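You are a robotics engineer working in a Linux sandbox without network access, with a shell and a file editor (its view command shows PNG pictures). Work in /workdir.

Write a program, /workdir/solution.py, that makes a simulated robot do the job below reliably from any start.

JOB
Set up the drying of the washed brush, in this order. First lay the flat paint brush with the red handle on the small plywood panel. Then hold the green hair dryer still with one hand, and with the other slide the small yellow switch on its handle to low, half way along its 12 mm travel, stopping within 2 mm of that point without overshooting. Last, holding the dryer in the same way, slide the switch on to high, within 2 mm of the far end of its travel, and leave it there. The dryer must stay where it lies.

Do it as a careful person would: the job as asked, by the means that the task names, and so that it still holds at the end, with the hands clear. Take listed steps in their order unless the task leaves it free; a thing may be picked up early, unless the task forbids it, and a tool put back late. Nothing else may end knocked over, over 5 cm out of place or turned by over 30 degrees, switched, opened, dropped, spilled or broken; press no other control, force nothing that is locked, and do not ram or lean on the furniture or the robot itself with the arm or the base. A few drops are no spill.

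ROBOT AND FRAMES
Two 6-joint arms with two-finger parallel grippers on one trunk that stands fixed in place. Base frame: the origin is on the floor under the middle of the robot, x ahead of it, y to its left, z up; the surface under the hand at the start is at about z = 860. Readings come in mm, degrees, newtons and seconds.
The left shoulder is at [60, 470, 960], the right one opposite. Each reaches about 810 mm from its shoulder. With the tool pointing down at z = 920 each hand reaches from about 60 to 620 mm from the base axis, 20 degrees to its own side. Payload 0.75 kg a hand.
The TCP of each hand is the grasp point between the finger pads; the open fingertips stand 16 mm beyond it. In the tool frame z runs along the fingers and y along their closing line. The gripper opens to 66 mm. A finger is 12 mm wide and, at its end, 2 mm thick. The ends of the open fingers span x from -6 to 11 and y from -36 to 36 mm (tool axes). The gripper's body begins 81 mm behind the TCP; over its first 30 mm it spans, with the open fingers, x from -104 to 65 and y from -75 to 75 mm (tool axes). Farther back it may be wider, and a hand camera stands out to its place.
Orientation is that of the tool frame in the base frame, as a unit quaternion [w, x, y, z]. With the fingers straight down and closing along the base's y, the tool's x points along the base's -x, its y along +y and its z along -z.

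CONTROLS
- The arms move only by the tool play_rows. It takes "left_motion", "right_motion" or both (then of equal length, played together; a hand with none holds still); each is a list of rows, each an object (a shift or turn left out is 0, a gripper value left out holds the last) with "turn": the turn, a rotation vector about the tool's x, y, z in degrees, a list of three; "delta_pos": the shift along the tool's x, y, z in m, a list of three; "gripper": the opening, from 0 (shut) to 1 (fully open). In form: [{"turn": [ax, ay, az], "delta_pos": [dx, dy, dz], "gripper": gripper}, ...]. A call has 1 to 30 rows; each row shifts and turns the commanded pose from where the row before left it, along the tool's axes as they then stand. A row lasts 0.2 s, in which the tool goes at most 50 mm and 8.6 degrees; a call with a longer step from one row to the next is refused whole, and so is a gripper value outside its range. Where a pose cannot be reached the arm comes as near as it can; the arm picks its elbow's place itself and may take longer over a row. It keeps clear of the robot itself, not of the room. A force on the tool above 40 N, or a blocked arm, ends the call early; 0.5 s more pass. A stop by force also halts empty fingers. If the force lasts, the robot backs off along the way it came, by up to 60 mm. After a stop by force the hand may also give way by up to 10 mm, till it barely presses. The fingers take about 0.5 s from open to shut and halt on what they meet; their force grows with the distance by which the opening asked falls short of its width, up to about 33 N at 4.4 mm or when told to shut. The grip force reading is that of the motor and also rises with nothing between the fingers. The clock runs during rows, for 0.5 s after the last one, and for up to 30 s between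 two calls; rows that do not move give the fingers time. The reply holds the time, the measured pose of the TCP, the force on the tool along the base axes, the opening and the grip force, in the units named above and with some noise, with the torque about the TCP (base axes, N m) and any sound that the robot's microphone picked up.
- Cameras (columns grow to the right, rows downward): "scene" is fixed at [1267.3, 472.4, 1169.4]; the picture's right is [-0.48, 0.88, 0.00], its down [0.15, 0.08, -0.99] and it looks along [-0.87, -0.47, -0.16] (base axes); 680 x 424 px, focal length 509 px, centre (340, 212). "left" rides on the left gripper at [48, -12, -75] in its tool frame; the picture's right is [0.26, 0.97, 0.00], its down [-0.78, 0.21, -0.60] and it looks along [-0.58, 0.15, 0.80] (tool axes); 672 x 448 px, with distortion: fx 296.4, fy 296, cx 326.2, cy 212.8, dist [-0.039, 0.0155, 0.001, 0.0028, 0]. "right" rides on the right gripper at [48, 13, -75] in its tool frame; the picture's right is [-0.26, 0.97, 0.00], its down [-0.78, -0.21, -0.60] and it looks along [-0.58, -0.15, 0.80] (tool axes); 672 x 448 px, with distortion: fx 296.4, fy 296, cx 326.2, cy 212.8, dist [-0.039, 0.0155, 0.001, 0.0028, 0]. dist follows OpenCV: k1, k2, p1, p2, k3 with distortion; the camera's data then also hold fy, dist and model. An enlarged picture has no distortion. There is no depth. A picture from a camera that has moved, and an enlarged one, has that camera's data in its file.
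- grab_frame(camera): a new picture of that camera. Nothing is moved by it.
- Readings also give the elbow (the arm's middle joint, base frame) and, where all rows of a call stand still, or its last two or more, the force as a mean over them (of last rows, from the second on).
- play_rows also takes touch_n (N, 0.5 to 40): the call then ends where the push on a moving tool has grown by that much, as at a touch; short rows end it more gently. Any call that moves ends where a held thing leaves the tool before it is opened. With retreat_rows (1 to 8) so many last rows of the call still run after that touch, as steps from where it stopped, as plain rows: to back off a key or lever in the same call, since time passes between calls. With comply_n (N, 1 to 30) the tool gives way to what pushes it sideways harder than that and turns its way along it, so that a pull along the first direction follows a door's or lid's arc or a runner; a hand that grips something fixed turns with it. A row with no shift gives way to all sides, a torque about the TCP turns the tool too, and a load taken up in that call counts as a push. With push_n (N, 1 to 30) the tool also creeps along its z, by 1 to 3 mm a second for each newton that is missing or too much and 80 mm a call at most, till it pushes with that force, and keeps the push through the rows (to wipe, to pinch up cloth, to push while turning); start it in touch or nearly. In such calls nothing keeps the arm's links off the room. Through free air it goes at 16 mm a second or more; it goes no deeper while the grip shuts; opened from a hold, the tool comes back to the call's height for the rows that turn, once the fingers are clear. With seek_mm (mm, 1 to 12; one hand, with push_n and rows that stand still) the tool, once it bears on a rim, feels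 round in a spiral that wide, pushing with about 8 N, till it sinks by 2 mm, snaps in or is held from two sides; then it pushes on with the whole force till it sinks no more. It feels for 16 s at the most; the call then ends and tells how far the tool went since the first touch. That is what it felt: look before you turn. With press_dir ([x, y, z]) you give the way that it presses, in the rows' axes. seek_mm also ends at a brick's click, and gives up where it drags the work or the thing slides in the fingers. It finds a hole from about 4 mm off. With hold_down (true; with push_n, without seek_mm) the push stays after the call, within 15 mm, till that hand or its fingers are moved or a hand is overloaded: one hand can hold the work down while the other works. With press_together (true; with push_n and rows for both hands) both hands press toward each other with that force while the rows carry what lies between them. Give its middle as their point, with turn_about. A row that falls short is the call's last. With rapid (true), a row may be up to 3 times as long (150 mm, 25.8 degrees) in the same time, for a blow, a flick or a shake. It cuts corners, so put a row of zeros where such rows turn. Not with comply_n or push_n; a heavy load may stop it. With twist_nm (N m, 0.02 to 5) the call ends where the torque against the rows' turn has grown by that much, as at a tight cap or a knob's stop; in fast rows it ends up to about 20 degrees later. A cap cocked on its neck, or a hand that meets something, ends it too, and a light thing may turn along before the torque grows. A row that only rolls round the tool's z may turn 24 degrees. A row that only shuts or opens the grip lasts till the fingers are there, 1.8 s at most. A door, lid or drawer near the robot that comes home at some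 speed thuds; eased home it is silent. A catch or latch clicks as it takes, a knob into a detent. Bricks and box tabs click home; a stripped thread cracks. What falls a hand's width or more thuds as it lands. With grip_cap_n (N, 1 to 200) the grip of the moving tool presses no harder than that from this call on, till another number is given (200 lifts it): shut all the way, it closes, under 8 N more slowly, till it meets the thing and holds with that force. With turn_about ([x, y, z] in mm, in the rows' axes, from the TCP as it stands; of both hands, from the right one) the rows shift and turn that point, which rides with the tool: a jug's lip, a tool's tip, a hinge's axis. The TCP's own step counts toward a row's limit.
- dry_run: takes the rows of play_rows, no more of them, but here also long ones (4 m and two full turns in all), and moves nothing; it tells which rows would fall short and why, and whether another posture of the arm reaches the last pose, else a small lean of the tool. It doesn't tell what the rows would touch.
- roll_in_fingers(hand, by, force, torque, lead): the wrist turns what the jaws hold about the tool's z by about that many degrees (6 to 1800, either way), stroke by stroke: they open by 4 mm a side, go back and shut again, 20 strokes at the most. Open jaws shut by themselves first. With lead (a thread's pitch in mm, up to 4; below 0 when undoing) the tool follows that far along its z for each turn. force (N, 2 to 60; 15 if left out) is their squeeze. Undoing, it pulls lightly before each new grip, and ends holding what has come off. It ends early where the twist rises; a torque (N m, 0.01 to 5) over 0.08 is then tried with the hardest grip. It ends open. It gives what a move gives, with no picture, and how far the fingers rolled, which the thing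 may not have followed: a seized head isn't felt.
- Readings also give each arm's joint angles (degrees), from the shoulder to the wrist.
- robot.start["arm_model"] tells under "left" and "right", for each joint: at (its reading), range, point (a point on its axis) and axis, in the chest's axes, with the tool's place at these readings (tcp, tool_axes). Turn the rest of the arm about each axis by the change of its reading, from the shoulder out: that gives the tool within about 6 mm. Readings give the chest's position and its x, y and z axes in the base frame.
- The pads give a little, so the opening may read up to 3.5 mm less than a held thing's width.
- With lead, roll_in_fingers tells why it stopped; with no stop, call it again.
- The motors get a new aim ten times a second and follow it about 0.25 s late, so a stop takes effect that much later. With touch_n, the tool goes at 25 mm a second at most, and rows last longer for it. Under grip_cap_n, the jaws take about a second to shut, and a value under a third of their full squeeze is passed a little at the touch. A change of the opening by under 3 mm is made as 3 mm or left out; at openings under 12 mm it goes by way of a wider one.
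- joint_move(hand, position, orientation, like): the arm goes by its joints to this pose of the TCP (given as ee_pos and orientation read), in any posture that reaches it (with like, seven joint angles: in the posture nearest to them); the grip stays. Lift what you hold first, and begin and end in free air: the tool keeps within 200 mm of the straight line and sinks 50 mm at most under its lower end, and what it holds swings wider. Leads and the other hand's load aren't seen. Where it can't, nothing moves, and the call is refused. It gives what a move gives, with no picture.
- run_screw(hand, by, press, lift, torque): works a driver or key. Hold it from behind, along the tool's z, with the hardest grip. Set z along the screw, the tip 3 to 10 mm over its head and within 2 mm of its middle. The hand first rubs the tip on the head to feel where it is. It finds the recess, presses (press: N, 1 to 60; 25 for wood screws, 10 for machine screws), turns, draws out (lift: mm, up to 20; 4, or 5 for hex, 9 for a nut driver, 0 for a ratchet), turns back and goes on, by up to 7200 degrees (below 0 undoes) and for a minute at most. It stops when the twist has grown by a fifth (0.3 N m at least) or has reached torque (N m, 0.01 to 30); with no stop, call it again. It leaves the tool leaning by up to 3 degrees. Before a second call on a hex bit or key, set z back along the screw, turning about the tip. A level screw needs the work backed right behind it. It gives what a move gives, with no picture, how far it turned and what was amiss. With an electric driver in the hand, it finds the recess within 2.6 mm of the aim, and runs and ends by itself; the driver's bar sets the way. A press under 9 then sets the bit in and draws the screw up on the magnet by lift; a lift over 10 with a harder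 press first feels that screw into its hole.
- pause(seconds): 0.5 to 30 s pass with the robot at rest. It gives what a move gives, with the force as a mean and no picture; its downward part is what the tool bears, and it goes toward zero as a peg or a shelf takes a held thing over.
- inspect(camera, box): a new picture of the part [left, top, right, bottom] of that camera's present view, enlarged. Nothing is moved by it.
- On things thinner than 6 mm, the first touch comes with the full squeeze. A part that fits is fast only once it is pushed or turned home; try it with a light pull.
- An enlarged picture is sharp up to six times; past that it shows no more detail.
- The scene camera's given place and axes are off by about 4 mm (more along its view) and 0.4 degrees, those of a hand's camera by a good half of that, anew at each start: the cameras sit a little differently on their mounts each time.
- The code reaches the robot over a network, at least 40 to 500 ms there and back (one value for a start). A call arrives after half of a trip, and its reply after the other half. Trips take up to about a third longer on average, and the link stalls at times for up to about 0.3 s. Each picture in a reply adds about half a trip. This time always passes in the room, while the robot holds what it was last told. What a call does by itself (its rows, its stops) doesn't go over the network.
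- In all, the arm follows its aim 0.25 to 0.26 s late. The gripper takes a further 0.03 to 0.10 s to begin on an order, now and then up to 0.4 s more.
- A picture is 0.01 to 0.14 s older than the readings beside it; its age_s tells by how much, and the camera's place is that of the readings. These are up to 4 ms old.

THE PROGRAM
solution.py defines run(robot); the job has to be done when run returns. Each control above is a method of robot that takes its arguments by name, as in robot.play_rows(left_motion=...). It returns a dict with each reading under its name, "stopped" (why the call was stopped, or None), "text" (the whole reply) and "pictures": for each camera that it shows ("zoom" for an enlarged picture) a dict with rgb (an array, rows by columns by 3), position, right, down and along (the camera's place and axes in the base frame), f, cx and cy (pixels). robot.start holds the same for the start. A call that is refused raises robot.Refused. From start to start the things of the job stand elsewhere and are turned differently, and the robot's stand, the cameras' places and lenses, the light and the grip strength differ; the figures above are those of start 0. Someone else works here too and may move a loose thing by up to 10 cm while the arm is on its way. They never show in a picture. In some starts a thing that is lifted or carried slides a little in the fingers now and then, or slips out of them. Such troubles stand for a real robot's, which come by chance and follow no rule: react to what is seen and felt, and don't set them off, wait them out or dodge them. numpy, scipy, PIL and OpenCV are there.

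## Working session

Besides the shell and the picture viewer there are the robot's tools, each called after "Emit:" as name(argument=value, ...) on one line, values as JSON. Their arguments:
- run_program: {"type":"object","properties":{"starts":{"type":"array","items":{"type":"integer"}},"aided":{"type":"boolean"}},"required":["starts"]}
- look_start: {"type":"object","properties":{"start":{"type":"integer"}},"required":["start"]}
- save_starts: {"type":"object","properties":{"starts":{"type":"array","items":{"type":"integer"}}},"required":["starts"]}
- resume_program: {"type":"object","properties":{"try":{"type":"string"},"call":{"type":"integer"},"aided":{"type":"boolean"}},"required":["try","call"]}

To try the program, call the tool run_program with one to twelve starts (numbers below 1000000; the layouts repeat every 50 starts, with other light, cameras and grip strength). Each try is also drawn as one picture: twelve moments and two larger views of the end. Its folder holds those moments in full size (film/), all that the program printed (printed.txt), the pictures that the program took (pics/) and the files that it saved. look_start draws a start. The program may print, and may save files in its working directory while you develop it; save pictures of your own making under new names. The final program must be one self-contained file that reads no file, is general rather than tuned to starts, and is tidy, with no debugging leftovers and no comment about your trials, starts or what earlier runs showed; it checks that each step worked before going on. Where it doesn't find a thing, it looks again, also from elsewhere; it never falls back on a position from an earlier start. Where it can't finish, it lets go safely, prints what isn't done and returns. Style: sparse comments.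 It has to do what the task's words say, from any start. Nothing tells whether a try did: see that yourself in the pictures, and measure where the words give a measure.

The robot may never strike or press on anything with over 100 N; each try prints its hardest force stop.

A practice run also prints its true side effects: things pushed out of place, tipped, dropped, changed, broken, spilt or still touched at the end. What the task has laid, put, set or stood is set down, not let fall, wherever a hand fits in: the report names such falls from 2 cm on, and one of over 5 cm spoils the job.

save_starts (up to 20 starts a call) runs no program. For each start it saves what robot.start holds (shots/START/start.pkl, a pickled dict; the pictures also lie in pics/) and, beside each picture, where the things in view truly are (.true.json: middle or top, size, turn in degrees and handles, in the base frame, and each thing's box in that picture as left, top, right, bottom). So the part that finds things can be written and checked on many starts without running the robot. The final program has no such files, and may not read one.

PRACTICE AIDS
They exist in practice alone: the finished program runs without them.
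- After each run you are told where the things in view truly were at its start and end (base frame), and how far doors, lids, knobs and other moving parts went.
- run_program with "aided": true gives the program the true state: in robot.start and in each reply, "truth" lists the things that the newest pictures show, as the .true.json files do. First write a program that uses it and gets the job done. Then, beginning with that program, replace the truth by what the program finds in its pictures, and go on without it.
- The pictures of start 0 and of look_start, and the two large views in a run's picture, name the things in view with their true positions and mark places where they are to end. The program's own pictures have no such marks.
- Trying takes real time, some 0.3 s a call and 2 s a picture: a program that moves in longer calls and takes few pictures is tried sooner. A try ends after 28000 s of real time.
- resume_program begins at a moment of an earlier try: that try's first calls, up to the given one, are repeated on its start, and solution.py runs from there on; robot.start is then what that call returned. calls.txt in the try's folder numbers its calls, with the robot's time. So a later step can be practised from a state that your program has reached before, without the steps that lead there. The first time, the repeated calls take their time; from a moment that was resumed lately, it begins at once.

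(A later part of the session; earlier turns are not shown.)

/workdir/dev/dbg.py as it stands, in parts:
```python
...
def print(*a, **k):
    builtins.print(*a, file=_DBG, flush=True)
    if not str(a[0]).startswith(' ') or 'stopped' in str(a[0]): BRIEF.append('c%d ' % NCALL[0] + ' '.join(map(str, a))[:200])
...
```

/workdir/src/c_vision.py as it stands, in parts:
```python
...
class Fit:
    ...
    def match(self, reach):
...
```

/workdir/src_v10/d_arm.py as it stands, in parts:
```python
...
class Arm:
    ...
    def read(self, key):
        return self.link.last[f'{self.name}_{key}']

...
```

```bash
cd /workdir; python3 - <<'E'
import glob,re,numpy as np
D=[];G=[];DD=[]
for f in sorted(glob.glob('runs/03[3-7]_*/dbg.txt')+glob.glob('runs/04[178]_*/dbg.txt')+glob.glob('runs/05[03]_*/dbg.txt')):
    L=open(f).read().split('\n'); far=None;k=0
    for l in L:
        m=re.match(r'  f\d+ c\d+ (find|fit) (brush|dryer) \[(.*?)\] \S+ up \[.*?\] err \[(.*?)\]',l)
        if m and m[2]=='brush':
            e=np.array(m[4].split(),float)
            if m[1]=='find': far=e;k=0
            elif far is not None and k<2:
                k+=1
                if k==1: first=np.linalg.norm((e-far)[:3])
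                else: D.append((np.linalg.norm((e-far)[:3]),first,f.split('/')[1]))
        m=re.match(r' settle (\S+) \S+ (\w+) miss \[(.*?)\] lag \[(.*?)\]',l)
        if m: G.append((np.array(m[4].split(),float),f.split('/')[1],m[1]))
print(len(D),np.percentile([d[0] for d in D],[50,80,90,97]).round(1),np.percentile([d[1] for d in D],[50,80,90,97]).round(1))
seen=set()
for d in sorted(D,reverse=True):
    if d[2] not in seen and len(seen)<10: seen.add(d[2]); print('%.0f %.0f'%d[:2],d[2])
A=np.array([g[0] for g in G]); print(len(A),np.percentile(A,[0.1,1,10,50,90,99,99.9],axis=0).round(1))
for g in sorted(G,key=lambda g:-np.linalg.norm(g[0]))[:8]: print(g)
E
sed -n '/c105/,/ take /p' runs/053_start47/dbg.txt | cut -c1-200 | head -20; grep -E "settle|go c" runs/053_start47/dbg.txt | tail -28 | cut -c1-160
```

```text
156 [ 5.1  8.7 15.  31.4] [ 4.2  7.3 12.  26.7]
34 29 050_start437
32 26 053_start46
18 15 048_start419
16 13 037_start19
14 11 037_start10
12 11 034_start34
12 9 041_start410
11 8 034_start2
11 8 035_start37
10 7 041_start402
1162 [[ -5.3  -5.5 -36.5]
 [ -4.   -4.3 -23.8]
 [ -2.2  -2.   -7.8]
 [  0.4   0.4   3.1]
 [  2.1   2.7   7.4]
 [  3.6   4.4   9.9]
 [  6.9   5.4  11. ]]
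(array([ -0.7,  -3.1, -40.9]), '053_start47', 'c108-110')
(array([ -1.8,  -4.9, -37.4]), '050_start428', 'c40-42')
(array([ -0.3,  -2.1, -31.9]), '035_start132', 'c100-105')
(array([  0.3,  -2.8, -30.5]), '041_start404', 'c81-83')
(array([ -1.6,  -3. , -28.8]), '041_start405', 'c91-94')
(array([ -3.8,  -0.7, -27.1]), '036_start138', 'c152-157')
(array([ -0. ,   0.9, -26.9]), '050_start439', 'c44-47')
(array([ -2.4,  -3.2, -26.4]), '041_start404', 'c174-178')
 settle c82-85 0.0s right miss [0.  0.3 0.3 0.2 0.  0.2] lag [ 0.9 -3.2  0.9]
 settle c88-89 0.0s right miss [-0.2  1.2 -2.1  0.1  0.1  0. ] lag [-0.1 -3.8  0.9]
 go c103-104 0.2s right [ 49.4  44.2  46.4  17.   70.8 136.7] miss [-1.1  3.2 19.5] w 30.3
 go c107-108 0.0s right [ 49.4  44.2  46.4  17.   70.8 136.7] miss [-1.3  2.8 30.7] w 30.3
 settle c108-110 0.0s right miss [ 1.1  0.3  4.3  0.4 -0.3 -0.1] lag [ -0.7  -3.1 -40.9]
 go c110-111 0.0s left [ -31.4   12.1   80.8  -19.2   76.  -118.5] miss [ 2.2 -1.3 -2.1] w 65.9
 settle c112-114 0.0s left miss [-1.2  1.2 -0.8 -0.3 -0.1  0. ] lag [ 1.6 -1.4  2.1]
 settle c115-118 0.0s left miss [ 0.6  1.1 -0.2  0.1  0.1  0. ] lag [-0.  -1.   7.9]
 settle c119-121 0.0s left miss [-0.4  0.2 -0.6  0.2 -0.1  0.1] lag [ 0.9 -1.4  7.8]
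 go c125-126 0.0s right [ -0.  -16.6  99.8   0.   96.8 139.7] miss [-2.3 -4.1  2.1] w 65.9
 go c126-127 0.1s left [-11.3   7.7 107.7 -24.4  65.4 -82.6] miss [0.2 1.  2.4] w 50.0
 settle c128-128 0.0s left miss [ 0.2  1.  -2.6  0.7 -0.7  0.1] lag [-0.2 -0.9 -2.5]
 go c143-144 0.0s left [ -0.  -16.6  99.8   0.   96.8 -81.7] miss [-1.  -1.4 10.6] w 65.9
 go c145-146 0.0s left [ -39.8   -1.9   73.7    2.8   93.5 -130.4] miss [ 2.  -4.3 -2.9] w 65.9
 go c148-149 0.0s left [  -0.   -16.6   99.8    0.    96.8 -129.9] miss [-2.5 -1.9  3.8] w 65.9
 go c149-150 0.0s right [ 47.5  22.6  57.1  -0.9  70.4 151.8] miss [-0.8  1.3 10.3] w 65.9
 go c151-152 0.0s right [ -0.  -16.6  99.8   0.   96.8 152. ] miss [-2.9 -3.2  3.2] w 65.9
 go c152-153 0.0s left [ -54.3   31.5   41.9    2.6   76.7 -125. ] miss [ 0.1 -3.8 -2.3] w 65.9
 go c154-155 0.0s left [  -0.   -16.6   99.8    0.    96.8 -125.2] miss [-2.9 -0.4  4.2] w 65.9
 go c155-156 0.0s right [28.2 43.5 39.  18.  84.8 34.9] miss [0.1 3.4 9. ] w 65.9
 settle c157-159 0.0s right miss [-0.   0.7 -2.4 -0.1  0.3 -0.1] lag [ 1.4 -4.1 -3.3]
 settle c160-163 0.0s right miss [-0.4 -0.8  0.3 -0.1  0.1 -0.1] lag [ 0.4 -4.8 -8.6]
 go c165-167 0.1s left [-53.6  38.3  42.6   4.9  80.9 139.6] miss [-0.2 -2.4 -3.7] w 44.0
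 settle c169-171 0.0s left miss [ 1.3  1.1 -2.2  0.2 -0.1  0.2] lag [-2.6  0.4  3.8]
 settle c172-176 0.0s left miss [-0.  -0.3  2.4 -0.3 -0.3  0. ] lag [-1.5 -0.6  1.7]
 settle c177-181 0.0s left miss [-0.8 -0.   1.4  0.1  0.2 -0.4] lag [ 1.5 -2.1  4.8]
 go c217-218 0.0s left [ -0.  -16.6  99.8   0.   96.8 139.5] miss [-3.2 -1.3  3.4] w 41.4
 go c222-223 0.0s right [ -0.  -16.6  99.8   0.   96.8  36.1] miss [-3.  -1.5  2.3] w 65.9
```

```bash
cd /workdir; grep -E "brush|Brush|go c|straddle" runs/050_start437/dbg.txt | sed -n 14,40p | cut -c1-210; grep -E "learn" runs/053_start46/dbg.txt runs/048_start419/dbg.txt| cut -c1-200
```

```text
 go c21-22 0.0s right [ 25.9  39.5  49.3  -3.4 110.4  -8.7] miss [ 1.3 -1.5 -1.8] w 65.9
  f011 c23 fit brush [ 498.3 -260.6  865.5] -145.5 up [2.  1.4] err [-0.7  1.4 -2.5 -2.3  0.9 -0.5] {'red': (153, 0.96), 'bristle': (31, 0.86)}
  f012 c27 fit brush [ 497.1 -254.9  866.1] -144.6 up [1.9 1.6] err [-1.9  7.1 -1.9 -2.4  0.7  0.4] {'red': (165, 0.93), 'bristle': (21, 0.95)}
 go c56-57 0.0s right [  0.  -16.5  99.7   0.   96.8  19.2] miss [-1.8 -0.   2.5] w 64.5
  f014 c59 find brush [ 490.5 -264.2  861.2] -173.9 up [ 0.9 -0.8] err [-24.5  -5.2  -6.8   0.7   0.9  -0.9] {'red': (88, 1.0), 'bristle': (37, 0.95)}
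 go c59-60 0.0s right [ 28.9  11.4  56.3   0.  112.3   3.4] miss [ 3.   3.2 -2.3] w 64.5
  f015 c61 find brush [ 518.5 -278.1  868.1] -175.3 up [-0.7  0.9] err [  3.5 -19.1   0.1  -0.8  -0.8  -2.3] {'red': (99, 0.96), 'bristle': (62, 0.98)}
  straddle 36 [-0.4  0.  -0.9]
 go c61-62 0.0s right [  30.8    3.9  107.3  -16.2   46.9 -145.2] miss [-0.3 -0.1  6.7] w 64.5
  f017 c64 fit brush [ 516.  -249.6  868.9] -172.1 up [-0.1  1.4] err [ 1.   9.4  0.9 -1.4 -0.3  0.9] {'red': (106, 1.0), 'bristle': (59, 0.97)}
  f018 c69 fit brush [ 514.6 -244.2  869. ] -171.6 up [-0.8  1.3] err [-0.4 14.8  1.  -1.2 -1.   1.4] {'red': (80, 1.0), 'bristle': (47, 0.77)}
Brush: the brush has been moved.
 go c72-73 0.0s right [   0.   -16.5   99.7    0.    96.8 -146.5] miss [-1.  -0.1  8.6] w 64.5
  f019 c74 find brush [ 490.8 -263.9  861.3] -173.8 up [ 0.8 -0.8] err [-24.2  -4.9  -6.7   0.7   0.9  -0.9] {'red': (88, 1.0), 'bristle': (37, 0.95)}
 go c74-75 0.0s right [  17.    16.    49.8    2.2   99.4 -157.9] miss [ 0.6  2.6 -1.4] w 64.5
  f020 c76 find brush [ 512.5 -266.5  861.4] -175.4 up [-0.2  3.2] err [-2.5 -7.5 -6.6 -3.2 -0.5 -2.4] {'red': (110, 0.88), 'bristle': (41, 0.66)}
  straddle 36 [-0.4  0.  -0.9]
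 go c76-77 0.0s right [  34.3    5.8  105.9  -19.7   49.1 -140.5] miss [-0.9 -0.3  7.7] w 64.5
  f022 c79 fit brush [ 517.2 -248.7  871.4] -172.3 up [-0.5  2.8] err [ 2.2 10.3  3.4 -2.7 -0.9  0.7] {'red': (86, 1.0), 'bristle': (47, 0.77)}
  f023 c83 fit brush [ 514.5 -244.4  869.7] -171.6 up [-0.7  2.4] err [-0.5 14.6  1.7 -2.3 -1.1  1.4] {'red': (82, 1.0), 'bristle': (42, 0.69)}
 go c101-103 0.3s right [ 51.9  32.8  66.7  17.1  61.6 136.2] miss [-2.3  0.8 17.3] w 50.2
 go c104-105 0.0s left [ -37.6    6.3   88.6  -18.2   72.1 -124. ] miss [ 1.6 -3.9 -3.4] w 65.9
  f025 c106 fit brush [395.7  53.  949.7] -88.5 up [-2.2  0.2] err [ 5.7  5.   2.7  2.2 -0.2  0.5] {'red': (109, 1.0)}
  f026 c109 fit brush [395.6  52.4 950.8] -88.0 up [-2.4  0.4] err [ 6.6  4.4  2.8  2.4 -0.3  1. ] {'red': (148, 1.0)}
  f027 c113 fit brush [395.1  52.3 951.1] -88.0 up [-2.2  0.5] err [ 6.1  4.3  3.1  2.2 -0.5  1. ] {'red': (134, 0.99)}
 go c123-124 0.0s right [  0.  -16.5  99.7   0.   96.8 137.9] miss [-3.9  0.2  2.2] w 65.9
 go c124-125 0.2s left [-23.3  38.8  57.5 -12.8 101.5 -36.9] miss [ 0.5 -0.6 14.2] w 30.0
runs/053_start46/dbg.txt: learn c4-4 0.0s True left panel L [-0.  -0.2  0.2  2.9  1.9  0.5] R [0. 0. 0. 0. 0. 0.] up [-0.  -0.1] err [   2.2    4.6   -0.3    0.    -0.1 -177.4] lens [ 42.9 -11.  -71.2
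runs/053_start46/dbg.txt: learn c6-6 0.0s True left dryer L [-0.1  0.2  0.3  3.5  1.9  1.9] R [0. 0. 0. 0. 0. 0.] up [8.8 7.7] err [ 8.2  8.  -1.8 -1.1 -0.2  2.2] lens [ 42.9 -11.  -71.2] True
runs/053_start46/dbg.txt: learn c12-12 0.0s True right dryer L [0.8 0.  0.6 3.3 1.6 2. ] R [-1.6 -0.1 -0.   4.1 -1.7 -0.8] up [5.3 7.9] err [ 8.9 15.2 -1.9  2.3 -0.   1.8] lens [ 46.5  13.4 -74.9] Tru
runs/048_start419/dbg.txt: learn c8-8 0.0s True left panel L [ 0.  -0.1 -0.1 -0.6  0.3  0. ] R [0. 0. 0. 0. 0. 0.] up [-0. -0.] err [  2.7  -0.8  -0.1  -0.   -0.  178.9] lens [ 50.3 -12.7 -78.7] True
runs/048_start419/dbg.txt: learn c10-10 0.0s True left dryer L [ 0.  -0.3 -0.1 -0.9  0.2 -0.6] R [0. 0. 0. 0. 0. 0.] up [-1.2  7.9] err [-0.4 -3.7  1.5 -0.1 -1.2 -0.3] lens [ 50.3 -12.7 -78.7] True
runs/048_start419/dbg.txt: learn c13-13 0.0s True right dryer L [ 0.4 -0.5  0.1 -0.7  0.2  0.1] R [-0.5 -0.4  0.2  0.2  1.7 -0.4] up [-1.8  7.9] err [ 4.8 -0.1  1.5 -0.  -1.8 -0.6] lens [ 44.7  13.5 -
runs/048_start419/dbg.txt: learn c88-88 0.0s True right dryer L [ 0.2 -0.5  0.1 -0.9  0.3 -0.1] R [-0.5 -0.6  0.2  0.6  2.1 -0.4] up [-0.6  7.9] err [ 1.6 -0.9  1.4 -0.2 -0.6 -1.1] lens [ 44.7  13.5 -
runs/048_start419/dbg.txt: learn c91-91 0.0s True left dryer L [ 0.1 -0.4  0.2 -1.1  0.2 -0.7] R [-0.5 -0.8  0.3  0.9  2.3 -0.9] up [-0.5  7.8] err [-1.2 -1.3  1.9 -0.1 -0.5 -0.3] lens [ 50.3 -12.7 -7
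```

```bash
cd /workdir && ls && wc -l src/*.py && cat src/a_base.py src/d_arm.py
```

```text
__pycache__
build.sh
dev
pics
runs
shots
solution.py
src
src_v1
src_v10
src_v2
src_v3
src_v4
src_v5
src_v6
src_v7
src_v8
src_v9
start0
   91 src/a_base.py
   89 src/b_shapes.py
  310 src/c_vision.py
  255 src/d_arm.py
  193 src/e_room.py
  289 src/f_brush.py
  295 src/g_switch.py
   16 src/h_main.py
 1538 total
"""Lay the brush on the panel, then hold the hair dryer and slide its switch to low and on to high."""
import contextlib
import itertools
import math

import cv2
import numpy as np
from scipy.spatial.transform import Rotation

TABLE = 860.0
X, Y, Z = np.eye(3)


class Failed(Exception):
    """A step didn't work; it may be tried again."""


def attempt(step, times=3):
    for left in reversed(range(times)):
        try:
            return step()
        except Failed:
            if not left:
                raise


# ---------------------------------------------------------------- geometry

def unit(v):
    return np.asarray(v, float) / np.linalg.norm(v)


def rot(axis, degrees):
    x, y, z = axis
    k = np.array([[0, -z, y], [z, 0, -x], [-y, x, 0]])
    a = math.radians(degrees)
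    return np.eye(3) + math.sin(a) * k + (1 - math.cos(a)) * k @ k


def from_vector(degrees):
    size = np.linalg.norm(degrees)
    return rot(np.asarray(degrees) / size, size) if size > 1e-9 else np.eye(3)


def to_vector(R):
    return Rotation.from_matrix(R).as_rotvec(degrees=True)


def heading(v):
    return math.degrees(math.atan2(v[1], v[0]))


def wrap(degrees):
    return (degrees + 180) % 360 - 180


class Pose:
    def __init__(self, p=(0, 0, 0), R=np.eye(3)):
        self.p, self.R = np.array(p, float), R

    def __matmul__(self, other):
        return Pose(self(other.p), self.R @ other.R)

    def __call__(self, points):
        return np.asarray(points) @ self.R.T + self.p

    @property
    def inv(self):
        return Pose(-self.p @ self.R, self.R.T)

    @property
    def yaw(self):
        return heading(self.R[:, 0])

    def shifted(self, by):
        return Pose(self.p + by, self.R)

    def back(self, mm):
        return self.shifted(-mm * self.R[:, 2])

    def twist(self, other):
        """The shift and the turn, along the base axes, that lead to the other pose."""
        return np.r_[other.p - self.p, to_vector(other.R @ self.R.T)]

    def twisted(self, by):
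        return Pose(self.p + by[:3], from_vector(by[3:]) @ self.R)

    def gap(self, other):
        return np.linalg.norm(self.p - other.p), np.linalg.norm(to_vector(self.R.T @ other.R))


# ---------------------------------------------------------------- arms

UPPER_ARM, FOREARM, HAND = math.hypot(60, 300), 300.0, 200.0
ELBOW_OFFSET = math.degrees(math.atan2(60, 300))
LOWEST, HIGHEST = np.array([-170, -100, 18, -170, -100, -170]), np.array([170, 69, 170, 170, 122, 170])
OPEN = 66.0
DOWN = rot(X, 180)
STILL = {'delta_pos': [0, 0, 0]}


class Link:
    """The robot, with its newest readings."""

    def __init__(self, robot):
        self.robot, self.last = robot, robot.start

    def call(self, name, **arguments):
        try:
            reply = getattr(self.robot, name)(**arguments)
        except self.robot.Refused as refusal:
            raise Failed(f'{name} was refused: {refusal}')
        if 'left_ee_pos' in reply:
            self.last = reply
        return reply

    def picture(self, camera, box=None):
        if box is None:
            return self.call('grab_frame', camera=camera)['pictures'][camera]
        return self.call('inspect', camera=camera, box=box)['pictures']['zoom']


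class Arm:
    """Poses and joints are true ones: the readings plus joint offsets that are learnt from what the camera sees."""

    def __init__(self, link, name):
        self.link, self.name = link, name
        self.side = 1 if name == 'left' else -1
        self.shoulder = np.array(link.last['chest position']) + [60, 470 * self.side, 0]
        self.offsets = np.zeros(6)
        self.aim = self.reading
        picture = link.last['pictures'][name]
        self.white = white_of(picture['rgb'])
        self.wide = View(picture, self.white)
        self.lens = self.reading.inv @ self.wide.camera
        self.backdrop, self.calibrated = 0 * picture['rgb'], False
        self.calibrate(picture)
        self.other = None
        self.held = None

    def read(self, key):
        return self.link.last[f'{self.name}_{key}']

    @property
    def reading(self):
        return Pose(self.read('ee_pos'), Rotation.from_quat(np.roll(self.read('orientation'), -1)).as_matrix())

    @property
    def joints(self):
        return np.delete(self.read('joint angles'), 2) * [-self.side, 1, 1, -self.side, 1, -self.side] + self.offsets

    @property
    def pose(self):
        return self.tool(self.joints) @ self.tool(self.joints - self.offsets).inv @ self.reading

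    @property
    def width(self):
        return self.read('gripper_width')

    def links(self, q):
        base = rot(Z, q[0])
        elbow = self.shoulder + UPPER_ARM * (base @ rot(Y, q[1] + ELBOW_OFFSET))[:, 2]
        forearm = base @ rot(Y, q[1] + q[2])
        wrist = elbow + FOREARM * forearm[:, 2]
        R = forearm @ rot(Z, q[3]) @ rot(Y, q[4]) @ rot(Z, q[5])
        return elbow, wrist, Pose(wrist + HAND * R[:, 2], R)

    def tool(self, q):
        return self.links(q)[2]

    def balls(self, q=None, width=None, held=None):
        """The arm's balls, the fingers' first, and those of the brush if its pose in the hand is given."""
        elbow, wrist, tool = self.links(self.joints if q is None else q)
        half = (self.width if width is None else width) / 2
        own = [(x, side * (half + y), z, r) for x, y, z, r in FINGER_BALLS for side in (1, -1)]
        camera = (54, -12 * self.side, -84, 21)
        forearm = np.c_[np.linspace(wrist, elbow, 6)[1:], np.full(5, 38)]
        load = [moved_balls(tool @ held, BRUSH_BALLS)] if held else []
        return np.vstack([moved_balls(tool, np.vstack([own, camera, HAND_BALLS])), forearm] + load)

    def solve(self, pose, roll=0.0):
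        """Joint angles for a pose with the elbow up and the forearm's roll near the given one; None out of reach."""
        w = pose.back(HAND).p - self.shoulder
        d = np.linalg.norm(w)
        if not 100 < d < UPPER_ARM + FOREARM:
            return None
        lean = math.degrees(math.atan2(math.hypot(w[0], w[1]), w[2]))
        a = math.degrees(math.acos((UPPER_ARM ** 2 + d * d - FOREARM ** 2) / (2 * UPPER_ARM * d)))
        b = math.degrees(math.acos((FOREARM ** 2 + d * d - UPPER_ARM ** 2) / (2 * FOREARM * d)))
        M = (rot(Z, heading(w)) @ rot(Y, lean + b)).T @ pose.R
        wrist = [heading(M[:2, 2]), math.degrees(math.acos(min(1, max(-1, M[2, 2])))), heading((-M[2, 0], M[2, 1]))]
        if abs(wrap(wrist[0] - roll)) > 120:
            wrist = [wrap(wrist[0] + 180), -wrist[1], wrap(wrist[2] + 180)]
        return np.array([heading(w), lean - a - ELBOW_OFFSET, a + b + ELBOW_OFFSET, *wrist])

    def postures(self, poses):
        """Joint angles for poses that follow one another; None unless all are within reach and limits."""
        found = []
        for pose in poses:
            q = self.solve(pose, found[-1][3] if found else 0)
            if q is None or (q - self.offsets < LOWEST).any() or (q - self.offsets > HIGHEST).any():
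                return None
            if found and abs(q - found[-1]).max() > 60:
                return None
            found.append(q)
        return found

    def routes(self, goal):
        """Postures on the way to a goal, low ones first: a load goes along a line, or else the shoulder lifts the arm."""
        start, shoulder = self.joints, np.eye(6)[1]
        if self.held:
            a, b = self.tool(start), self.tool(goal)
            short = wrap((b @ self.held).yaw - (a @ self.held).yaw)
            turns = short, short - math.copysign(360, short)
            for manner in itertools.product((380, 330, 280, 200), range(36, 150, 12), (0, 0.6, 1), turns):
                postures = self.postures(self.carrying(a, b, share, *manner) for share in np.linspace(0, 1, 13))
                if postures and abs(np.r_[postures[0] - start, postures[-1] - goal]).max() < 45:
                    yield postures
        for first, last in sorted(itertools.product((0, 4, 8, 14, 22, 32), repeat=2), key=sum):
            yield [start - first * shoulder, goal - last * shoulder]

    def carrying(self, a, b, share, inland, height, upright, turn):
        """The tool part way from a to b, more upright in the middle, with its load that high and back from the table's edge."""
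        pose = a.twisted(share * a.twist(Pose(b.p, rot(Z, -turn) @ b.R)))
        R, bulge = rot(Z, share * turn) @ pose.R, math.sin(math.pi * share)
        pose = Pose(pose.p, from_vector(upright * bulge * np.degrees(np.cross(Z, R[:, 2]))) @ R)
        load = (pose @ self.held)(BRUSH_BALLS[:, :3])
        return pose.shifted(np.maximum(0, (bulge * (inland - load[:, 0].min()), 0, TABLE + height - load[:, 2].min())))

    def strain(self, q):
        """Grows near the joints' ends, with the arm stretched out and with the wrist straight."""
        return float(np.maximum([40 - q[2], q[1] - 60, 25 - abs(q[4]), q[4] - 112, abs(q[5]) - 160], 0).sum()) / 10

    def slope(self, pose):
        """How a pose that rides with the tool shifts and turns with each joint."""
        q = self.joints
        return np.column_stack([pose.twist(self.tool(q + 0.1 * e) @ self.tool(q).inv @ pose) / 0.1 for e in np.eye(6)])

    def play(self, poses, pace=30, turn=8):
        """Leads the commanded pose through poses that are given as they would be read, as far as the arm reaches."""
        path = []
        for a, b in zip([self.aim] + poses, poses):
            n = math.ceil(max(*np.divide(a.gap(b), (pace, turn)), 1))
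            path += [a.twisted(a.twist(b) * k / n) for k in range(1, n + 1)]
        for i in range(0, len(path), 30):
            part = path[i:i + 30]
            steps = [a.inv @ b for a, b in zip([self.aim] + part, part)]
            rows = [{'delta_pos': list(step.p / 1000), 'turn': list(to_vector(step.R))} for step in steps]
            if not self.send(rows):
                if self.link.last['stopped']:
                    raise Failed(f'the {self.name} arm was stopped: {self.link.last["stopped"]}')
                return
            self.aim = part[-1]

    def send(self, rows, **options):
        """Tells whether all rows were played; if not, the command stays where the tool is."""
        reply = self.link.call('play_rows', **{self.name + '_motion': rows}, **options)
        cut_short = reply['stopped'] or any('out of reach' in key for key in reply)
        if cut_short:
            self.aim = self.reading
        return not cut_short

    def swing(self, postures):
        q0, path = self.solve(self.aim, self.joints[3]), []
        if q0 is None:
            q0 = self.joints - self.offsets
        for q1 in np.array(postures) - self.offsets:
            for n in itertools.count(1):
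                part = [path[-1] if path else self.aim] + [self.tool(q) for q in np.linspace(q0, q1, n + 1)[1:]]
                if n > 90 or all(np.less(a.gap(b), (30, 8)).all() for a, b in zip(part, part[1:])):
                    break
            q0, path = q1, path + part[1:]
        self.play(path + path[-1:])

    def nudge(self, shift, turn=(0, 0, 0), pace=15):
        self.play([self.aim.twisted(np.r_[shift, turn])], pace, 4)

    def settle(self, goal, mm, tries=15):
        """Adds to the command what the tool lacks of the goal; at last without the shoulder, which moves in jerks."""
        for _ in range(tries):
            miss = self.pose.twist(goal)
            far, turned = self.pose.gap(goal)
            if far < mm and turned < 2.5:
                return
            if not np.less(self.aim.gap(self.reading), (40, 8)).all():
                self.play([self.reading])
                break
            if far < 4.5 and turned < 2.5:
                weight = np.array([1, 1, 1, 0.5, 0.5, 0.5])
                slope = self.slope(self.pose) * weight[:, None] * [1, 0, 1, 1, 1, 1]
                turns = np.linalg.solve(slope.T @ slope + 0.2 * np.eye(6), slope.T @ (weight * miss))
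                self.play([self.aim @ self.tool(self.joints).inv @ self.tool(self.joints + turns)])
            else:
                self.nudge(0.8 * miss[:3], 0.8 * miss[3:])
        if np.linalg.norm(self.pose.p - goal.p) > mm + 3:
            raise Failed(f'the {self.name} hand does not get to its place')

    def lower(self, goal, force, beyond):
        """Comes down from some way above the goal till the push has grown by the force; tells whether it did."""
        free, before = [], self.pose.p[2]
        for _ in range(50):
            miss, push = self.pose.twist(goal), self.read('force')[2]
            moving, before = before - self.pose.p[2] > 1, self.pose.p[2]
            if moving:
                free.append(push)
            if push > 28 or (miss[2] > -14 and free and push > np.median(free[-4:]) + force):
                return True
            if miss[2] > beyond:
                break
            miss *= 0.6 * moving * np.array([1, 1, 0, 1, 1, 1])
            self.nudge(miss[:3] - np.clip((before - goal.p[2] - 6) / 3, 2, 8) * Z, miss[3:])
        return False

    def jaws(self, mm, force=200):
        self.send([{'gripper': mm / OPEN}, STILL, STILL, STILL], grip_cap_n=force)

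    def see(self, around=None):
        """The hand camera's view, enlarged on some points if these are given."""
        box = None
        if around is not None:
            self.wide.camera = self.pose @ self.lens
            box = self.wide.box(around, 6)
        picture = self.link.picture(self.name, box)
        if box is None:
            self.calibrate(picture)
        view = View(picture, self.white, self.pose @ self.lens)
        view.hide(placed(fingers(self.width, 62), self.pose), int(1 + view.f / 100))
        view.hide_balls(self.other.balls())
        return view

    def calibrate(self, picture):
        """Finds how the camera sits on its mount from the open fingertips, against the brightest of all backgrounds."""
        if self.calibrated or self.width < OPEN - 0.5:
            return
        self.backdrop = np.maximum(self.backdrop, picture['rgb'])
        view = View({**picture, 'rgb': self.backdrop}, self.white, self.lens)
        pose = Pose()
        for reaches in ((8, 5, 3), (2, 1, 1)):
            view.hidden = view.paint(placed(fingers(OPEN, 62, 22), pose))
            fit = Fit(view, fingers(OPEN), pose, near(Pose(), 4, 0.05), reaches)
            pose = fit.pose
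        if fit.shows('finger', 30, 0.5):
            self.lens = self.lens.shifted(-pose.p)
        self.calibrated = fit.shows('finger', 60, 0.9)
```

```bash
cd /workdir && cat src/e_room.py src/f_brush.py
```

```text
# ---------------------------------------------------------------- finding things and moving among them

class Robot:
    def __init__(self, robot):
        self.link = Link(robot)
        self.left, self.right = Arm(self.link, 'left'), Arm(self.link, 'right')
        self.left.other, self.right.other = self.right, self.left
        self.white = white_of(robot.start['pictures']['scene']['rgb'])
        self.brush = Thing('brush', BRUSH, 'red', 8)
        self.panel = Thing('panel', PANEL, 'wood', 18)
        self.dryer = Thing('dryer', DRYER, 'green', 47, DRYER_SLOPE, 8.6)
        self.doubt = np.diag([1.3, 1.2, 1.5, 3, 2.2, 2] * 2 + [0] * 6) ** 2  # of both arms' joint offsets and a thing's pose

    def dryer_balls(self):
        return moved_balls(self.dryer.pose, DRYER_BALLS)

    def room(self, balls, touching=()):
        """The least gap between an arm's balls and the room; the fingers may touch what is named."""
        gaps = {'table': balls[:, 2] - balls[:, 3] - TABLE,
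                'far corner': box_gaps(balls, Pose(), (560, 390, 0), (2000, 2000, TABLE + 200))}
        if self.dryer.pose:
            gaps['dryer'] = ball_gaps(balls, self.dryer_balls())
        if self.panel.pose:
            gaps['panel'] = box_gaps(balls, self.panel.pose, (-125, -100, -18), (125, 100, 17))
        return min(gap[2 * len(FINGER_BALLS) * (name in touching):].min() for name, gap in gaps.items())

    def route(self, arm, goal):
        """The postures of the lowest route to a goal that keeps clear."""
        others = arm.other.balls(held=arm.other.held)

        def gap(q):
            balls = arm.balls(q, held=arm.held)
            return min(self.room(balls), ball_gaps(balls, others).min())

        start, routes = arm.joints, []
        ends = gap(start), gap(goal)
        for between in arm.routes(goal):
            route = [start, *between, goal]
            path = np.vstack([np.linspace(a, b, 2 + int(abs(a - b).max() / 5)) for a, b in zip(route, route[1:])])
            away = [abs(path - end).max(1) for end in (start, goal)]
            need = np.minimum(35, np.minimum(ends[0] + 1.5 * away[0], ends[1] + 1.5 * away[1]))
            routes.append((min(gap(q) - least for q, least in zip(path, need)), route))
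            if routes[-1][0] > -2:
                break
        spare, route = max(routes, key=lambda r: r[0])
        if spare < -20:
            raise Failed(f'there is no clear way for the {arm.name} arm')
        return [q for q, before in zip(route[1:], route) if abs(q - before).max() > 0.01]

    def go(self, arm, goal):
        """Moves to a posture; a wrist that is straight may turn over on the way, which takes another try."""
        for _ in range(3):
            arm.swing(self.route(arm, goal))
            if np.less(arm.pose.gap(arm.tool(goal)), (40, 12)).all() and abs(arm.joints[3] - goal[3]) < 110:
                return
        raise Failed(f'the {arm.name} arm does not get to its place')

    def park(self, arm):
        goal = arm.solve(Pose((330, 470 * arm.side, TABLE + 240), rot(Y, 180)))
        if abs(arm.joints - goal)[:5].max() > 8:
            self.go(arm, np.r_[goal[:5], np.clip(arm.joints[5], -160, 160)])

    def calibrate(self, arm):
        """Rolls the hand on till both fingertips have shown against the bright table."""
        for roll in (30, -60, 90, -120, 150):
            if not arm.calibrated:
                self.go(arm, np.r_[arm.joints[:5], np.clip(arm.joints[5] + roll, -160, 160)])
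                arm.see()

    def withdraw(self, arm, width=OPEN):
        """Opens the hand and, if it is near anything, raises it a little so that it doesn't drag, and draws it back."""
        if arm.width < width - 1:
            arm.jaws(width)
        balls = arm.balls()
        if min(self.room(balls), ball_gaps(balls, arm.other.balls(held=arm.other.held)).min()) < 60:
            arm.play([arm.reading.shifted((12 if width else 30) * Z)], 10)
            arm.nudge(-45 * arm.pose.R[:, 2] + 18 * Z)

    def hover(self, arm, point, distance, tried=()):
        """Brings the point into the part of the hand camera's picture that the fingers leave free."""
        ray, others, options = unit(arm.lens.R @ [0, -0.29, 1]), arm.other.balls(), []
        for lean, yaw in itertools.product((-20, 0, 15, 30, 45, 60), range(0, 360, 30)):
            R = rot(Z, heading(point - arm.shoulder)) @ rot(Y, -lean) @ rot(Z, yaw) @ DOWN
            for q in arm.postures([Pose(point - R @ (arm.lens.p + distance * ray), R)]) or ():
                balls = arm.balls(q)
                if min(self.room(balls), ball_gaps(balls, others).min()) > 40 and all((R @ ray) @ way < 0.94 for way in tried):
                    options.append((arm.strain(q) + 6 * (R @ ray)[2] + abs(q - arm.joints).max() / 150, q, R @ ray))
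        if not options:
            raise Failed(f'the {arm.name} hand has no view of {point.round()}')
        _, q, way = min(options, key=lambda option: option[0])
        self.go(arm, q)
        return way

    def overview(self):
        view = View(self.link.picture('scene'), self.white)
        for arm in (self.left, self.right):
            view.hide_balls(arm.balls())
        return view

    def spot(self, thing, view=None):
        """Finds a thing roughly: by the scene camera, or else by searching the table with the hands."""
        view = view or self.overview()
        fit = thing.find(view, 1, 6)
        thing.mark = fit and self.mark(view, thing, fit)
        for arm, y in itertools.product((self.right, self.left), (-50, 150, 350, 550)):
            if fit is None and not arm.held:
                self.park(arm.other)
                self.hover(arm, np.array([470, y * arm.side, TABLE]), 380)
                fit = thing.find(arm.see(), 4, 20)
        if fit is None:
            raise Failed(f'the {thing.name} is not to be seen')
        thing.pose = thing.resting(fit.pose)

    def mark(self, view, thing, fit):
        return view.on_plane(view.project(fit.pose.p), TABLE + thing.height)

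    def has_moved(self, thing):
        """Asks the scene camera whether a thing has moved since it last saw it, and follows it if so."""
        view = self.overview()
        fit = thing.find(view, 1, 6)
        if fit is None or thing.mark is None:
            return False
        shift = self.mark(view, thing, fit) - thing.mark
        if np.linalg.norm(shift) < 12:
            return False
        thing.pose, thing.mark = thing.resting(Pose(thing.pose.p + shift, fit.pose.R)), thing.mark + shift
        return True

    def look_at(self, arm, thing, distance):
        """Finds a thing with a hand camera, if need be from several sides; gives the view and the pose seen."""
        self.park(arm.other)
        tried = []
        for _ in range(3):
            tried.append(self.hover(arm, thing.pose(thing.middle), distance, tried))
            view = arm.see()
            fit = thing.find(view, 3, 15)
            if fit and np.linalg.norm((fit.pose(thing.middle) - thing.pose(thing.middle))[:2]) < 45:
                return view, fit.pose
            if fit:
                thing.pose, tried = thing.resting(fit.pose), []
            else:
                self.spot(thing)
        raise Failed(f'the {arm.name} hand does not see the {thing.name}')

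    def assume(self, thing, seen):
        """Forgets all about a thing's pose but that it rests on the table."""
        thing.pose = thing.resting(seen)
        axes = np.kron(np.eye(2), rot(Z, thing.pose.yaw)) * [100, 100, 2, 0.4, 0.4 + thing.rock / 2, 30]
        self.doubt[12:] = self.doubt[:, 12:] = 0
        self.doubt[12:, 12:] = axes @ axes.T

    def learn(self, arm, thing, seen):
        """Refines the joint offsets and the thing's pose from a sight of it, unless that is too far off."""
        slope = np.hstack([arm.slope(seen) * (arm is each) for each in (self.left, self.right)] + [-np.eye(6)])
        self.doubt[:12, :12] += 0.2 ** 2 * np.eye(12)
        weight = np.linalg.inv(slope @ self.doubt @ slope.T + np.diag([1.5, 1.5, 2, 0.8, 0.8, 0.8]) ** 2)
        miss, gain = seen.twist(thing.pose), self.doubt @ slope.T @ weight
        if miss @ weight @ miss > 35:
            return False
        left, right, own = np.split(gain @ miss, 3)
        self.left.offsets, self.right.offsets = self.left.offsets + left, self.right.offsets + right
        thing.pose = thing.pose.twisted(own)
        self.doubt -= gain @ slope @ self.doubt
        return True

    def survey(self, thing, distance, *arms):
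        """Finds where a thing rests, which also shows how far the hands are from their readings."""
        for k, arm in enumerate(arms):
            seen = self.look_at(arm, thing, distance)[1]
            if not (k and self.learn(arm, thing, seen)):
                self.assume(thing, seen)
                self.learn(arm, thing, seen)

    def look_round(self):
        view = self.overview()
        for thing in (self.dryer, self.panel):
            self.spot(thing, view)
        for arm in (self.left, self.right):
            self.calibrate(arm)
        self.survey(self.panel, 380, self.left)
        self.survey(self.dryer, 300, self.left, self.right)

    def track(self, arm, thing, seen, mm, degrees):
        """Refines the pose at which the hand sees a thing."""
        view, starts = arm.see(), [seen @ Pose(1.5 * mm * way) for way in (0 * X, X, -X, Y, -Y)]
        fits = [Fit(view, thing.shape, start, near(seen, mm, degrees), (1.5 * mm, mm, 4, 2.5, 1.5)) for start in starts]
        fit = max(fits, key=lambda fit: sum(fit.count.values()) - fit.pose.gap(seen)[0] / mm)
        switch = fit.shows('yellow', 15) and fit.shows('plate', 15, 0.4)
        if not (fit.shows(thing.colour, 15) or fit.shows(thing.colour, 35, 0.45) or switch):
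            raise Failed(f'the {thing.name} is not where the {arm.name} hand saw it')
        return fit.pose


# ---------------------------------------------------------------- the brush

ENDS = {'handle': (-76, 0), 'ferrule': (36, 180)}  # place along the brush, and the side that the camera is on
PLACES = (-92, -76, -60, -44, -30, 26, 36, 46, 70)
LEANS = (25, 18, 32, 38, 10, 2, -10)
EMPTY, ON_EDGE = 8, 18  # widths of the grip below which it holds nothing, or the brush by its flat faces


def brush_grip(x, facing, lean, turn=0):
    """The tool in the brush's frame, leaning away from the camera's side, with its fingertips level with the underside."""
    R = rot(Z, facing + turn) @ rot(Y, -lean) @ DOWN
    return Pose((x, 0, 5 * abs(R[2, 0]) - 8) - R @ (3.7, 0, 16), R)


def way_in(grip):
    """Two poses from which the camera sees the brush, and the grip itself."""
    return [grip @ Pose((25, 0, -90)), grip @ Pose((10, 0, -30)), grip]


def finger_room(cord, x):
    """How far the cord keeps from the brush's flanks at a place for the fingers."""
    return np.maximum(abs(cord.imag) - half_width(x), 1.5 * (abs(cord.real - x) - 12)).min(-1)


def slides(brush, cord, things):
    """Ways to slide the brush clear of the cord, past things, best first: cost, place for the fingers, and the move."""
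    far, way, turn = (a.ravel() for a in np.meshgrid(range(20, 200, 20), range(0, 360, 20), range(-60, 61, 15)))
    shift, share = far * np.exp(1j * np.radians(way)), np.linspace(0, 1, 10)[:, None]
    moves = [Pose((s.real, s.imag, 0), rot(Z, t)) for s, t in zip(shift, turn)]

    def passing(places):
        return (places - shift[:, None, None] * share) * np.exp(-1j * np.radians(turn)[:, None, None] * share)

    gaps, spine = brush_gaps(passing(cord)), np.outer((-100, 0, 100), X)
    inland = np.minimum([(335, -630), (385, -590), (335, -630)], brush(spine)[:, :2] - 3)
    on_table = np.array([((brush @ move)(spine)[:, :2] > inland).all() for move in moves])
    costs = (gaps < 3).any(1).sum(1) / 10 + far / 80 + abs(turn) / 60 + np.maximum(0, 35 - gaps[:, -1].min(1)) / 5
    costs += 1e3 * ~on_table
    for balls in things:
        apart = (brush_gaps(passing(brush.inv(balls[:, :3]) @ [1, 1j, 0])) - balls[:, 3]).min(2)
        costs += np.maximum(0, np.minimum(apart[:, 0], 25) - apart.min(1))
    options = []
    for x in PLACES:
        room = finger_room(passing(cord), x)
        tight = np.maximum(0, 24 - room[0, 0]) ** 3 / 1000 + np.maximum(0, min(room[0, 0], 12) - room.min(1))
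        tight += 0 if -80 < x < 50 else 2
        options += [(costs[k] + tight[k], x, moves[k]) for k in np.argsort(costs + tight)[:20]]
    return sorted(options, key=lambda option: option[0])


class BrushJob:
    def __init__(self, robot):
        self.robot, self.brush, self.panel = robot, robot.brush, robot.panel
        self.left, self.right = robot.left, robot.right
        self.end, self.laid, self.tangled = None, False, []

    def run(self):
        for count in range(12):
            try:
                if not (self.left.held or self.right.held):
                    self.pick()
                if self.right.held:
                    self.hand_over()
                if self.left.held:
                    self.set_down()
                    return self.check_laid()
            except Failed as trouble:
                print(f'Brush: {trouble}.')
                self.recover(afresh=count % 4 == 3)
        raise Failed('the brush could not be brought to the panel')

    def recover(self, afresh):
        """Takes empty hands away; a held brush is put back if it has rolled on its edge, or to begin afresh."""
        for arm in (self.left, self.right):
            if arm.width < EMPTY:
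                arm.held = None
        for arm in sorted((self.left, self.right), key=lambda arm: bool(arm.held)):
            with contextlib.suppress(Failed):
                if not arm.held:
                    self.robot.withdraw(arm)
                    self.robot.park(arm)
                elif afresh or arm.width < ON_EDGE:
                    self.put_back(arm)

    def put_back(self, arm):
        """Sets the brush down where it lay, on the panel or right below; one on its edge aslant, so that it tips flat."""
        on_panel = [self.panel.pose @ Pose(8 * Z, rot(Z, turn)) for turn in range(0, 360, 45)]
        places = [self.brush.pose, *on_panel, self.brush.resting(arm.pose @ arm.held)]
        for place, roll in itertools.product(places, (25, -25) if arm.width < ON_EDGE else (0,)):
            goal = place @ Pose(0.6 * abs(roll) * Z, rot(X, roll)) @ arm.held.inv
            postures = arm.postures([goal.shifted(45 * Z), goal])
            if postures:
                self.robot.go(arm, postures[0])
                return self.release(arm, goal, min(OPEN, arm.width + 28))

    def check_laid(self):
        for distance in (380, 300):
            view, panel = self.robot.look_at(self.left, self.panel, distance)
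            self.panel.pose = self.brush.pose = self.panel.resting(panel)
            fit = self.brush.find(view, 2, 20)
            if fit and (abs(panel.inv(fit.pose([(-100, 0, 0), (100, 20, 0), (100, -20, 0)]))) < (128, 103, 35)).all():
                self.laid = True
                return
        raise Failed('the brush does not lie on the panel')

    def effort(self, arm, grip, *brushes):
        """The cost of a grip on the brush where it lies, and of keeping it at further poses of the brush."""
        postures = arm.postures(way_in(brushes[0] @ grip) + [brush @ grip for brush in brushes])
        if postures is None:
            return math.inf
        gap = min(self.robot.room(arm.balls(q, OPEN - 10), ('table', 'panel')) for q in postures)
        return max(map(arm.strain, postures)) + max(0, 30 - gap) / 6 if gap > 6 else math.inf

    def grips(self, arm, brush, cord):
        """Ways to lift the brush that don't take the cord along, best first: cost, end and grip."""
        options, fell_on_top = [], self.end and brush.p[2] > TABLE + 16
        for end, (x, facing) in ENDS.items():
            if (fell_on_top or brush_gaps(cord).min() > 6) and finger_room(cord, x) > 14:
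                for lean, turn in itertools.product(LEANS, (0, -8, 8)):
                    grip = brush_grip(x, facing, lean, turn)
                    options.append((self.effort(arm, grip, brush) + abs(lean - 22) / 8 + abs(turn) / 3 + (x > 0), end, grip))
        return sorted((option for option in options if option[0] < math.inf), key=lambda option: option[0])

    def pick(self):
        self.robot.spot(self.brush)
        for arm in (self.left, self.right) if self.brush.pose.p[1] > -120 else (self.right,):
            view, self.brush.pose = self.robot.look_at(arm, self.brush, 390)
            cord = find_cord(view, self.brush.pose, self.robot.dryer.pose)
            for _, end, grip in self.grips(arm, self.brush.pose, cord)[:25]:
                if self.placings(grip.inv) if arm is self.left else self.meeting(end, grip.inv):
                    self.take(arm, end, self.straddle(arm, ENDS[end][0], grip))
                    arm.nudge(45 * Z, pace=10)
                    return self.check(arm)
            if brush_gaps(cord).min() < 20 and self.slide_clear(arm, cord):
                return
        raise Failed('neither hand has a way to take the brush')

    def slide_clear(self, arm, cord):
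        """Slides the brush along the table, away from the cord; tells whether the hand had a way to."""
        brush, best = self.brush.pose, (100,)
        for cost, x, move in slides(brush, cord, (self.robot.dryer_balls(), moved_balls(self.panel.pose, PANEL_BALLS))):
            cost += 3 * self.tangled.count(x)
            if cost < best[0] and self.grips(arm, brush @ move, np.array([1000j])):
                for facing, lean in itertools.product((0, 180), LEANS):
                    grip = brush_grip(x, facing, lean)
                    more = self.effort(arm, grip, brush, brush @ move) + abs(lean - 22) / 12
                    best = min(best, (cost + more, x, grip, move), key=lambda option: option[0])
        if len(best) == 1:
            return False
        _, x, grip, move = best
        seen = self.straddle(arm, x, grip)
        self.shut(arm, x)
        opening, before = min(OPEN, arm.width + 14), arm.pose
        arm.nudge(12 * Z)
        arm.play([seen @ Pose().twisted(share * Pose().twist(move)) @ seen.inv @ arm.aim for share in np.linspace(0, 1, 6)], 6, 3)
        self.release(arm, arm.pose.shifted((before.p - arm.pose.p) * Z), opening)
        return True

    def straddle(self, arm, x, grip):
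        """Brings the fingers down on both sides of the brush, inside the cord if that is near; gives the pose seen."""
        robot, seen = self.robot, self.brush.pose
        robot.go(arm, arm.postures(way_in(seen @ grip))[0])
        for pose, mm in zip(way_in(grip), (8, 4)):
            arm.settle(seen @ pose, 3)
            seen = robot.track(arm, self.brush, seen, mm, 1.5)
        if not np.less(seen.gap(self.brush.pose), (25, 10)).all():
            raise Failed('the brush has been moved')
        room = finger_room(find_cord(arm.see(), seen, robot.dryer.pose), x)
        arm.jaws(min(OPEN, 2 * half_width(x) + np.clip(room - 2, 4, 20)))
        arm.settle((seen @ grip).shifted(28 * Z), 2.5 if room > 12 else 1)
        propped = seen((x, 0, -8))[2] > TABLE + 9
        if arm.lower(seen @ grip, 6, -1 if propped else 6):
            arm.nudge(6 * Z)
        if room < 25:
            cord = find_cord(arm.see(), arm.pose @ grip.inv, robot.dryer.pose)
            if ((abs(cord.real - x) < 5) & (abs(cord.imag) < arm.width / 2)).any():
                self.tangled.append(x)
                raise Failed('the cord lies between the fingers')
        return seen

    def shut(self, arm, x):
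        arm.jaws(0)
        if not -6 < arm.width - 2 * half_width(x) < 4:
            raise Failed(f'the {arm.name} hand has missed the brush')

    def take(self, arm, end, seen):
        self.shut(arm, ENDS[end][0])
        self.end, arm.held = end, arm.pose.inv @ seen

    def check(self, arm):
        if arm.width < EMPTY:
            raise Failed(f'the brush has slipped out of the {arm.name} hand')
        if arm.width < ON_EDGE:
            raise Failed(f'the brush is on its edge in the {arm.name} hand')

    def takings(self, end, brush, giving):
        """Ways for the left hand to take an end of the brush from the right one: cost, first posture and grip."""
        left, others = self.left, self.right.balls(giving, OPEN)
        for lean in (10, 16, 22, 28, 34, 42):
            grip = brush_grip(*ENDS[end], lean)
            postures = left.postures(way_in(brush @ grip))
            if postures:
                balls = np.vstack([left.balls(q, OPEN) for q in postures])
                gap, apart = self.robot.room(balls), ball_gaps(balls, others).min()
                if gap > 5 and apart > 10:
                    tight = max(0, 40 - apart) / 6 + max(0, 25 - gap) / 2 + max(0, 65 - postures[0][2]) / 12
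                    yield max(map(left.strain, postures)) + tight + abs(lean - 22) / 12, postures[0], grip

    def meeting(self, end, held):
        """The lowest good place for the left hand to take the other end: the postures of both arms, and that end."""
        other, options = next(name for name in ENDS if name != end), []
        for z in range(50, 160, 15):
            for x, y, turn in itertools.product((370, 420, 470), (-60, 0, 60, 120), (-20, 0, 20)):
                brush = Pose((x, y, TABLE + z), rot(Z, 90 + ENDS[end][1] + turn))
                giving = self.right.postures([brush @ held.inv, (brush @ held.inv).back(60)])
                if giving and self.robot.room(self.right.balls(giving[0], OPEN, held)) > 25:
                    cost = max(map(self.right.strain, giving)) + abs(x - 430) / 100 + z / 40
                    takings = self.takings(other, brush, giving[0])
                    options += [(cost + more, giving[0], taking, other) for more, taking, _ in takings]
            best = min(options, key=lambda option: option[0], default=None)
            if best and best[0] < 2 + z / 40:
                break
        return best and best[1:]

    def hand_over(self):
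        robot, left, right = self.robot, self.left, self.right
        self.check(right)
        plan = self.meeting(self.end, right.held)
        if plan is None:
            raise Failed('there is no place for the hands to meet')
        giving, taking, end = plan
        robot.go(right, giving)
        right.settle(right.tool(giving), 5)
        self.check(right)
        robot.go(left, taking)
        seen = robot.track(left, self.brush, right.pose @ right.held, 12, 3)
        right.held = right.pose.inv @ seen
        options = list(self.takings(end, seen, right.joints))
        if not options:
            raise Failed('the left hand cannot reach the brush')
        grip = min(options, key=lambda option: option[0])[2]
        for pose in way_in(grip)[:2]:
            left.settle(seen @ pose, 3)
            seen = robot.track(left, self.brush, seen, 5, 2)
        self.check(right)
        left.settle((seen @ grip).back(-2), 1.5)
        self.take(left, end, seen)
        right.held = None
        robot.withdraw(right)
        robot.park(right)
        self.check(left)

    def placings(self, held):
        """Poses of the left hand that lay the brush in the middle of the panel, best first."""
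        options = []
        for facing, turn in itertools.product((0, 180), range(-36, 37, 12)):
            goal = self.panel.pose @ Pose(8 * Z, rot(Z, facing + turn)) @ held.inv
            postures = self.left.postures([goal.shifted(45 * Z), goal, goal.back(70)])
            if postures:
                gap = min(self.robot.room(self.left.balls(q, OPEN), ('panel',)) for q in postures)
                if gap > 8:
                    cost = max(map(self.left.strain, postures)) + abs(turn) / 20 + max(0, 35 - gap) / 6
                    options.append((cost + abs(postures[0] - self.left.joints).max() / 150, goal, postures[0]))
        return sorted(options, key=lambda option: option[0])

    def set_down(self):
        robot, arm = self.robot, self.left
        for _ in range(3):
            options = self.placings(arm.held)
            if not options:
                raise Failed('the left hand cannot reach the panel')
            _, goal, start = options[0]
            robot.go(arm, start)
            self.check(arm)
            if not robot.has_moved(self.panel):
                break
        arm.settle(goal.shifted(40 * Z), 5)
        self.release(arm, goal)

    def release(self, arm, goal, opening=OPEN):
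        if arm.pose.p[2] > goal.p[2] + 5:
            arm.lower(goal, 6, 15)
            arm.nudge(5 * Z)
        arm.held = None
        self.robot.withdraw(arm, opening)
        self.robot.park(arm)
        arm.jaws(OPEN)
```

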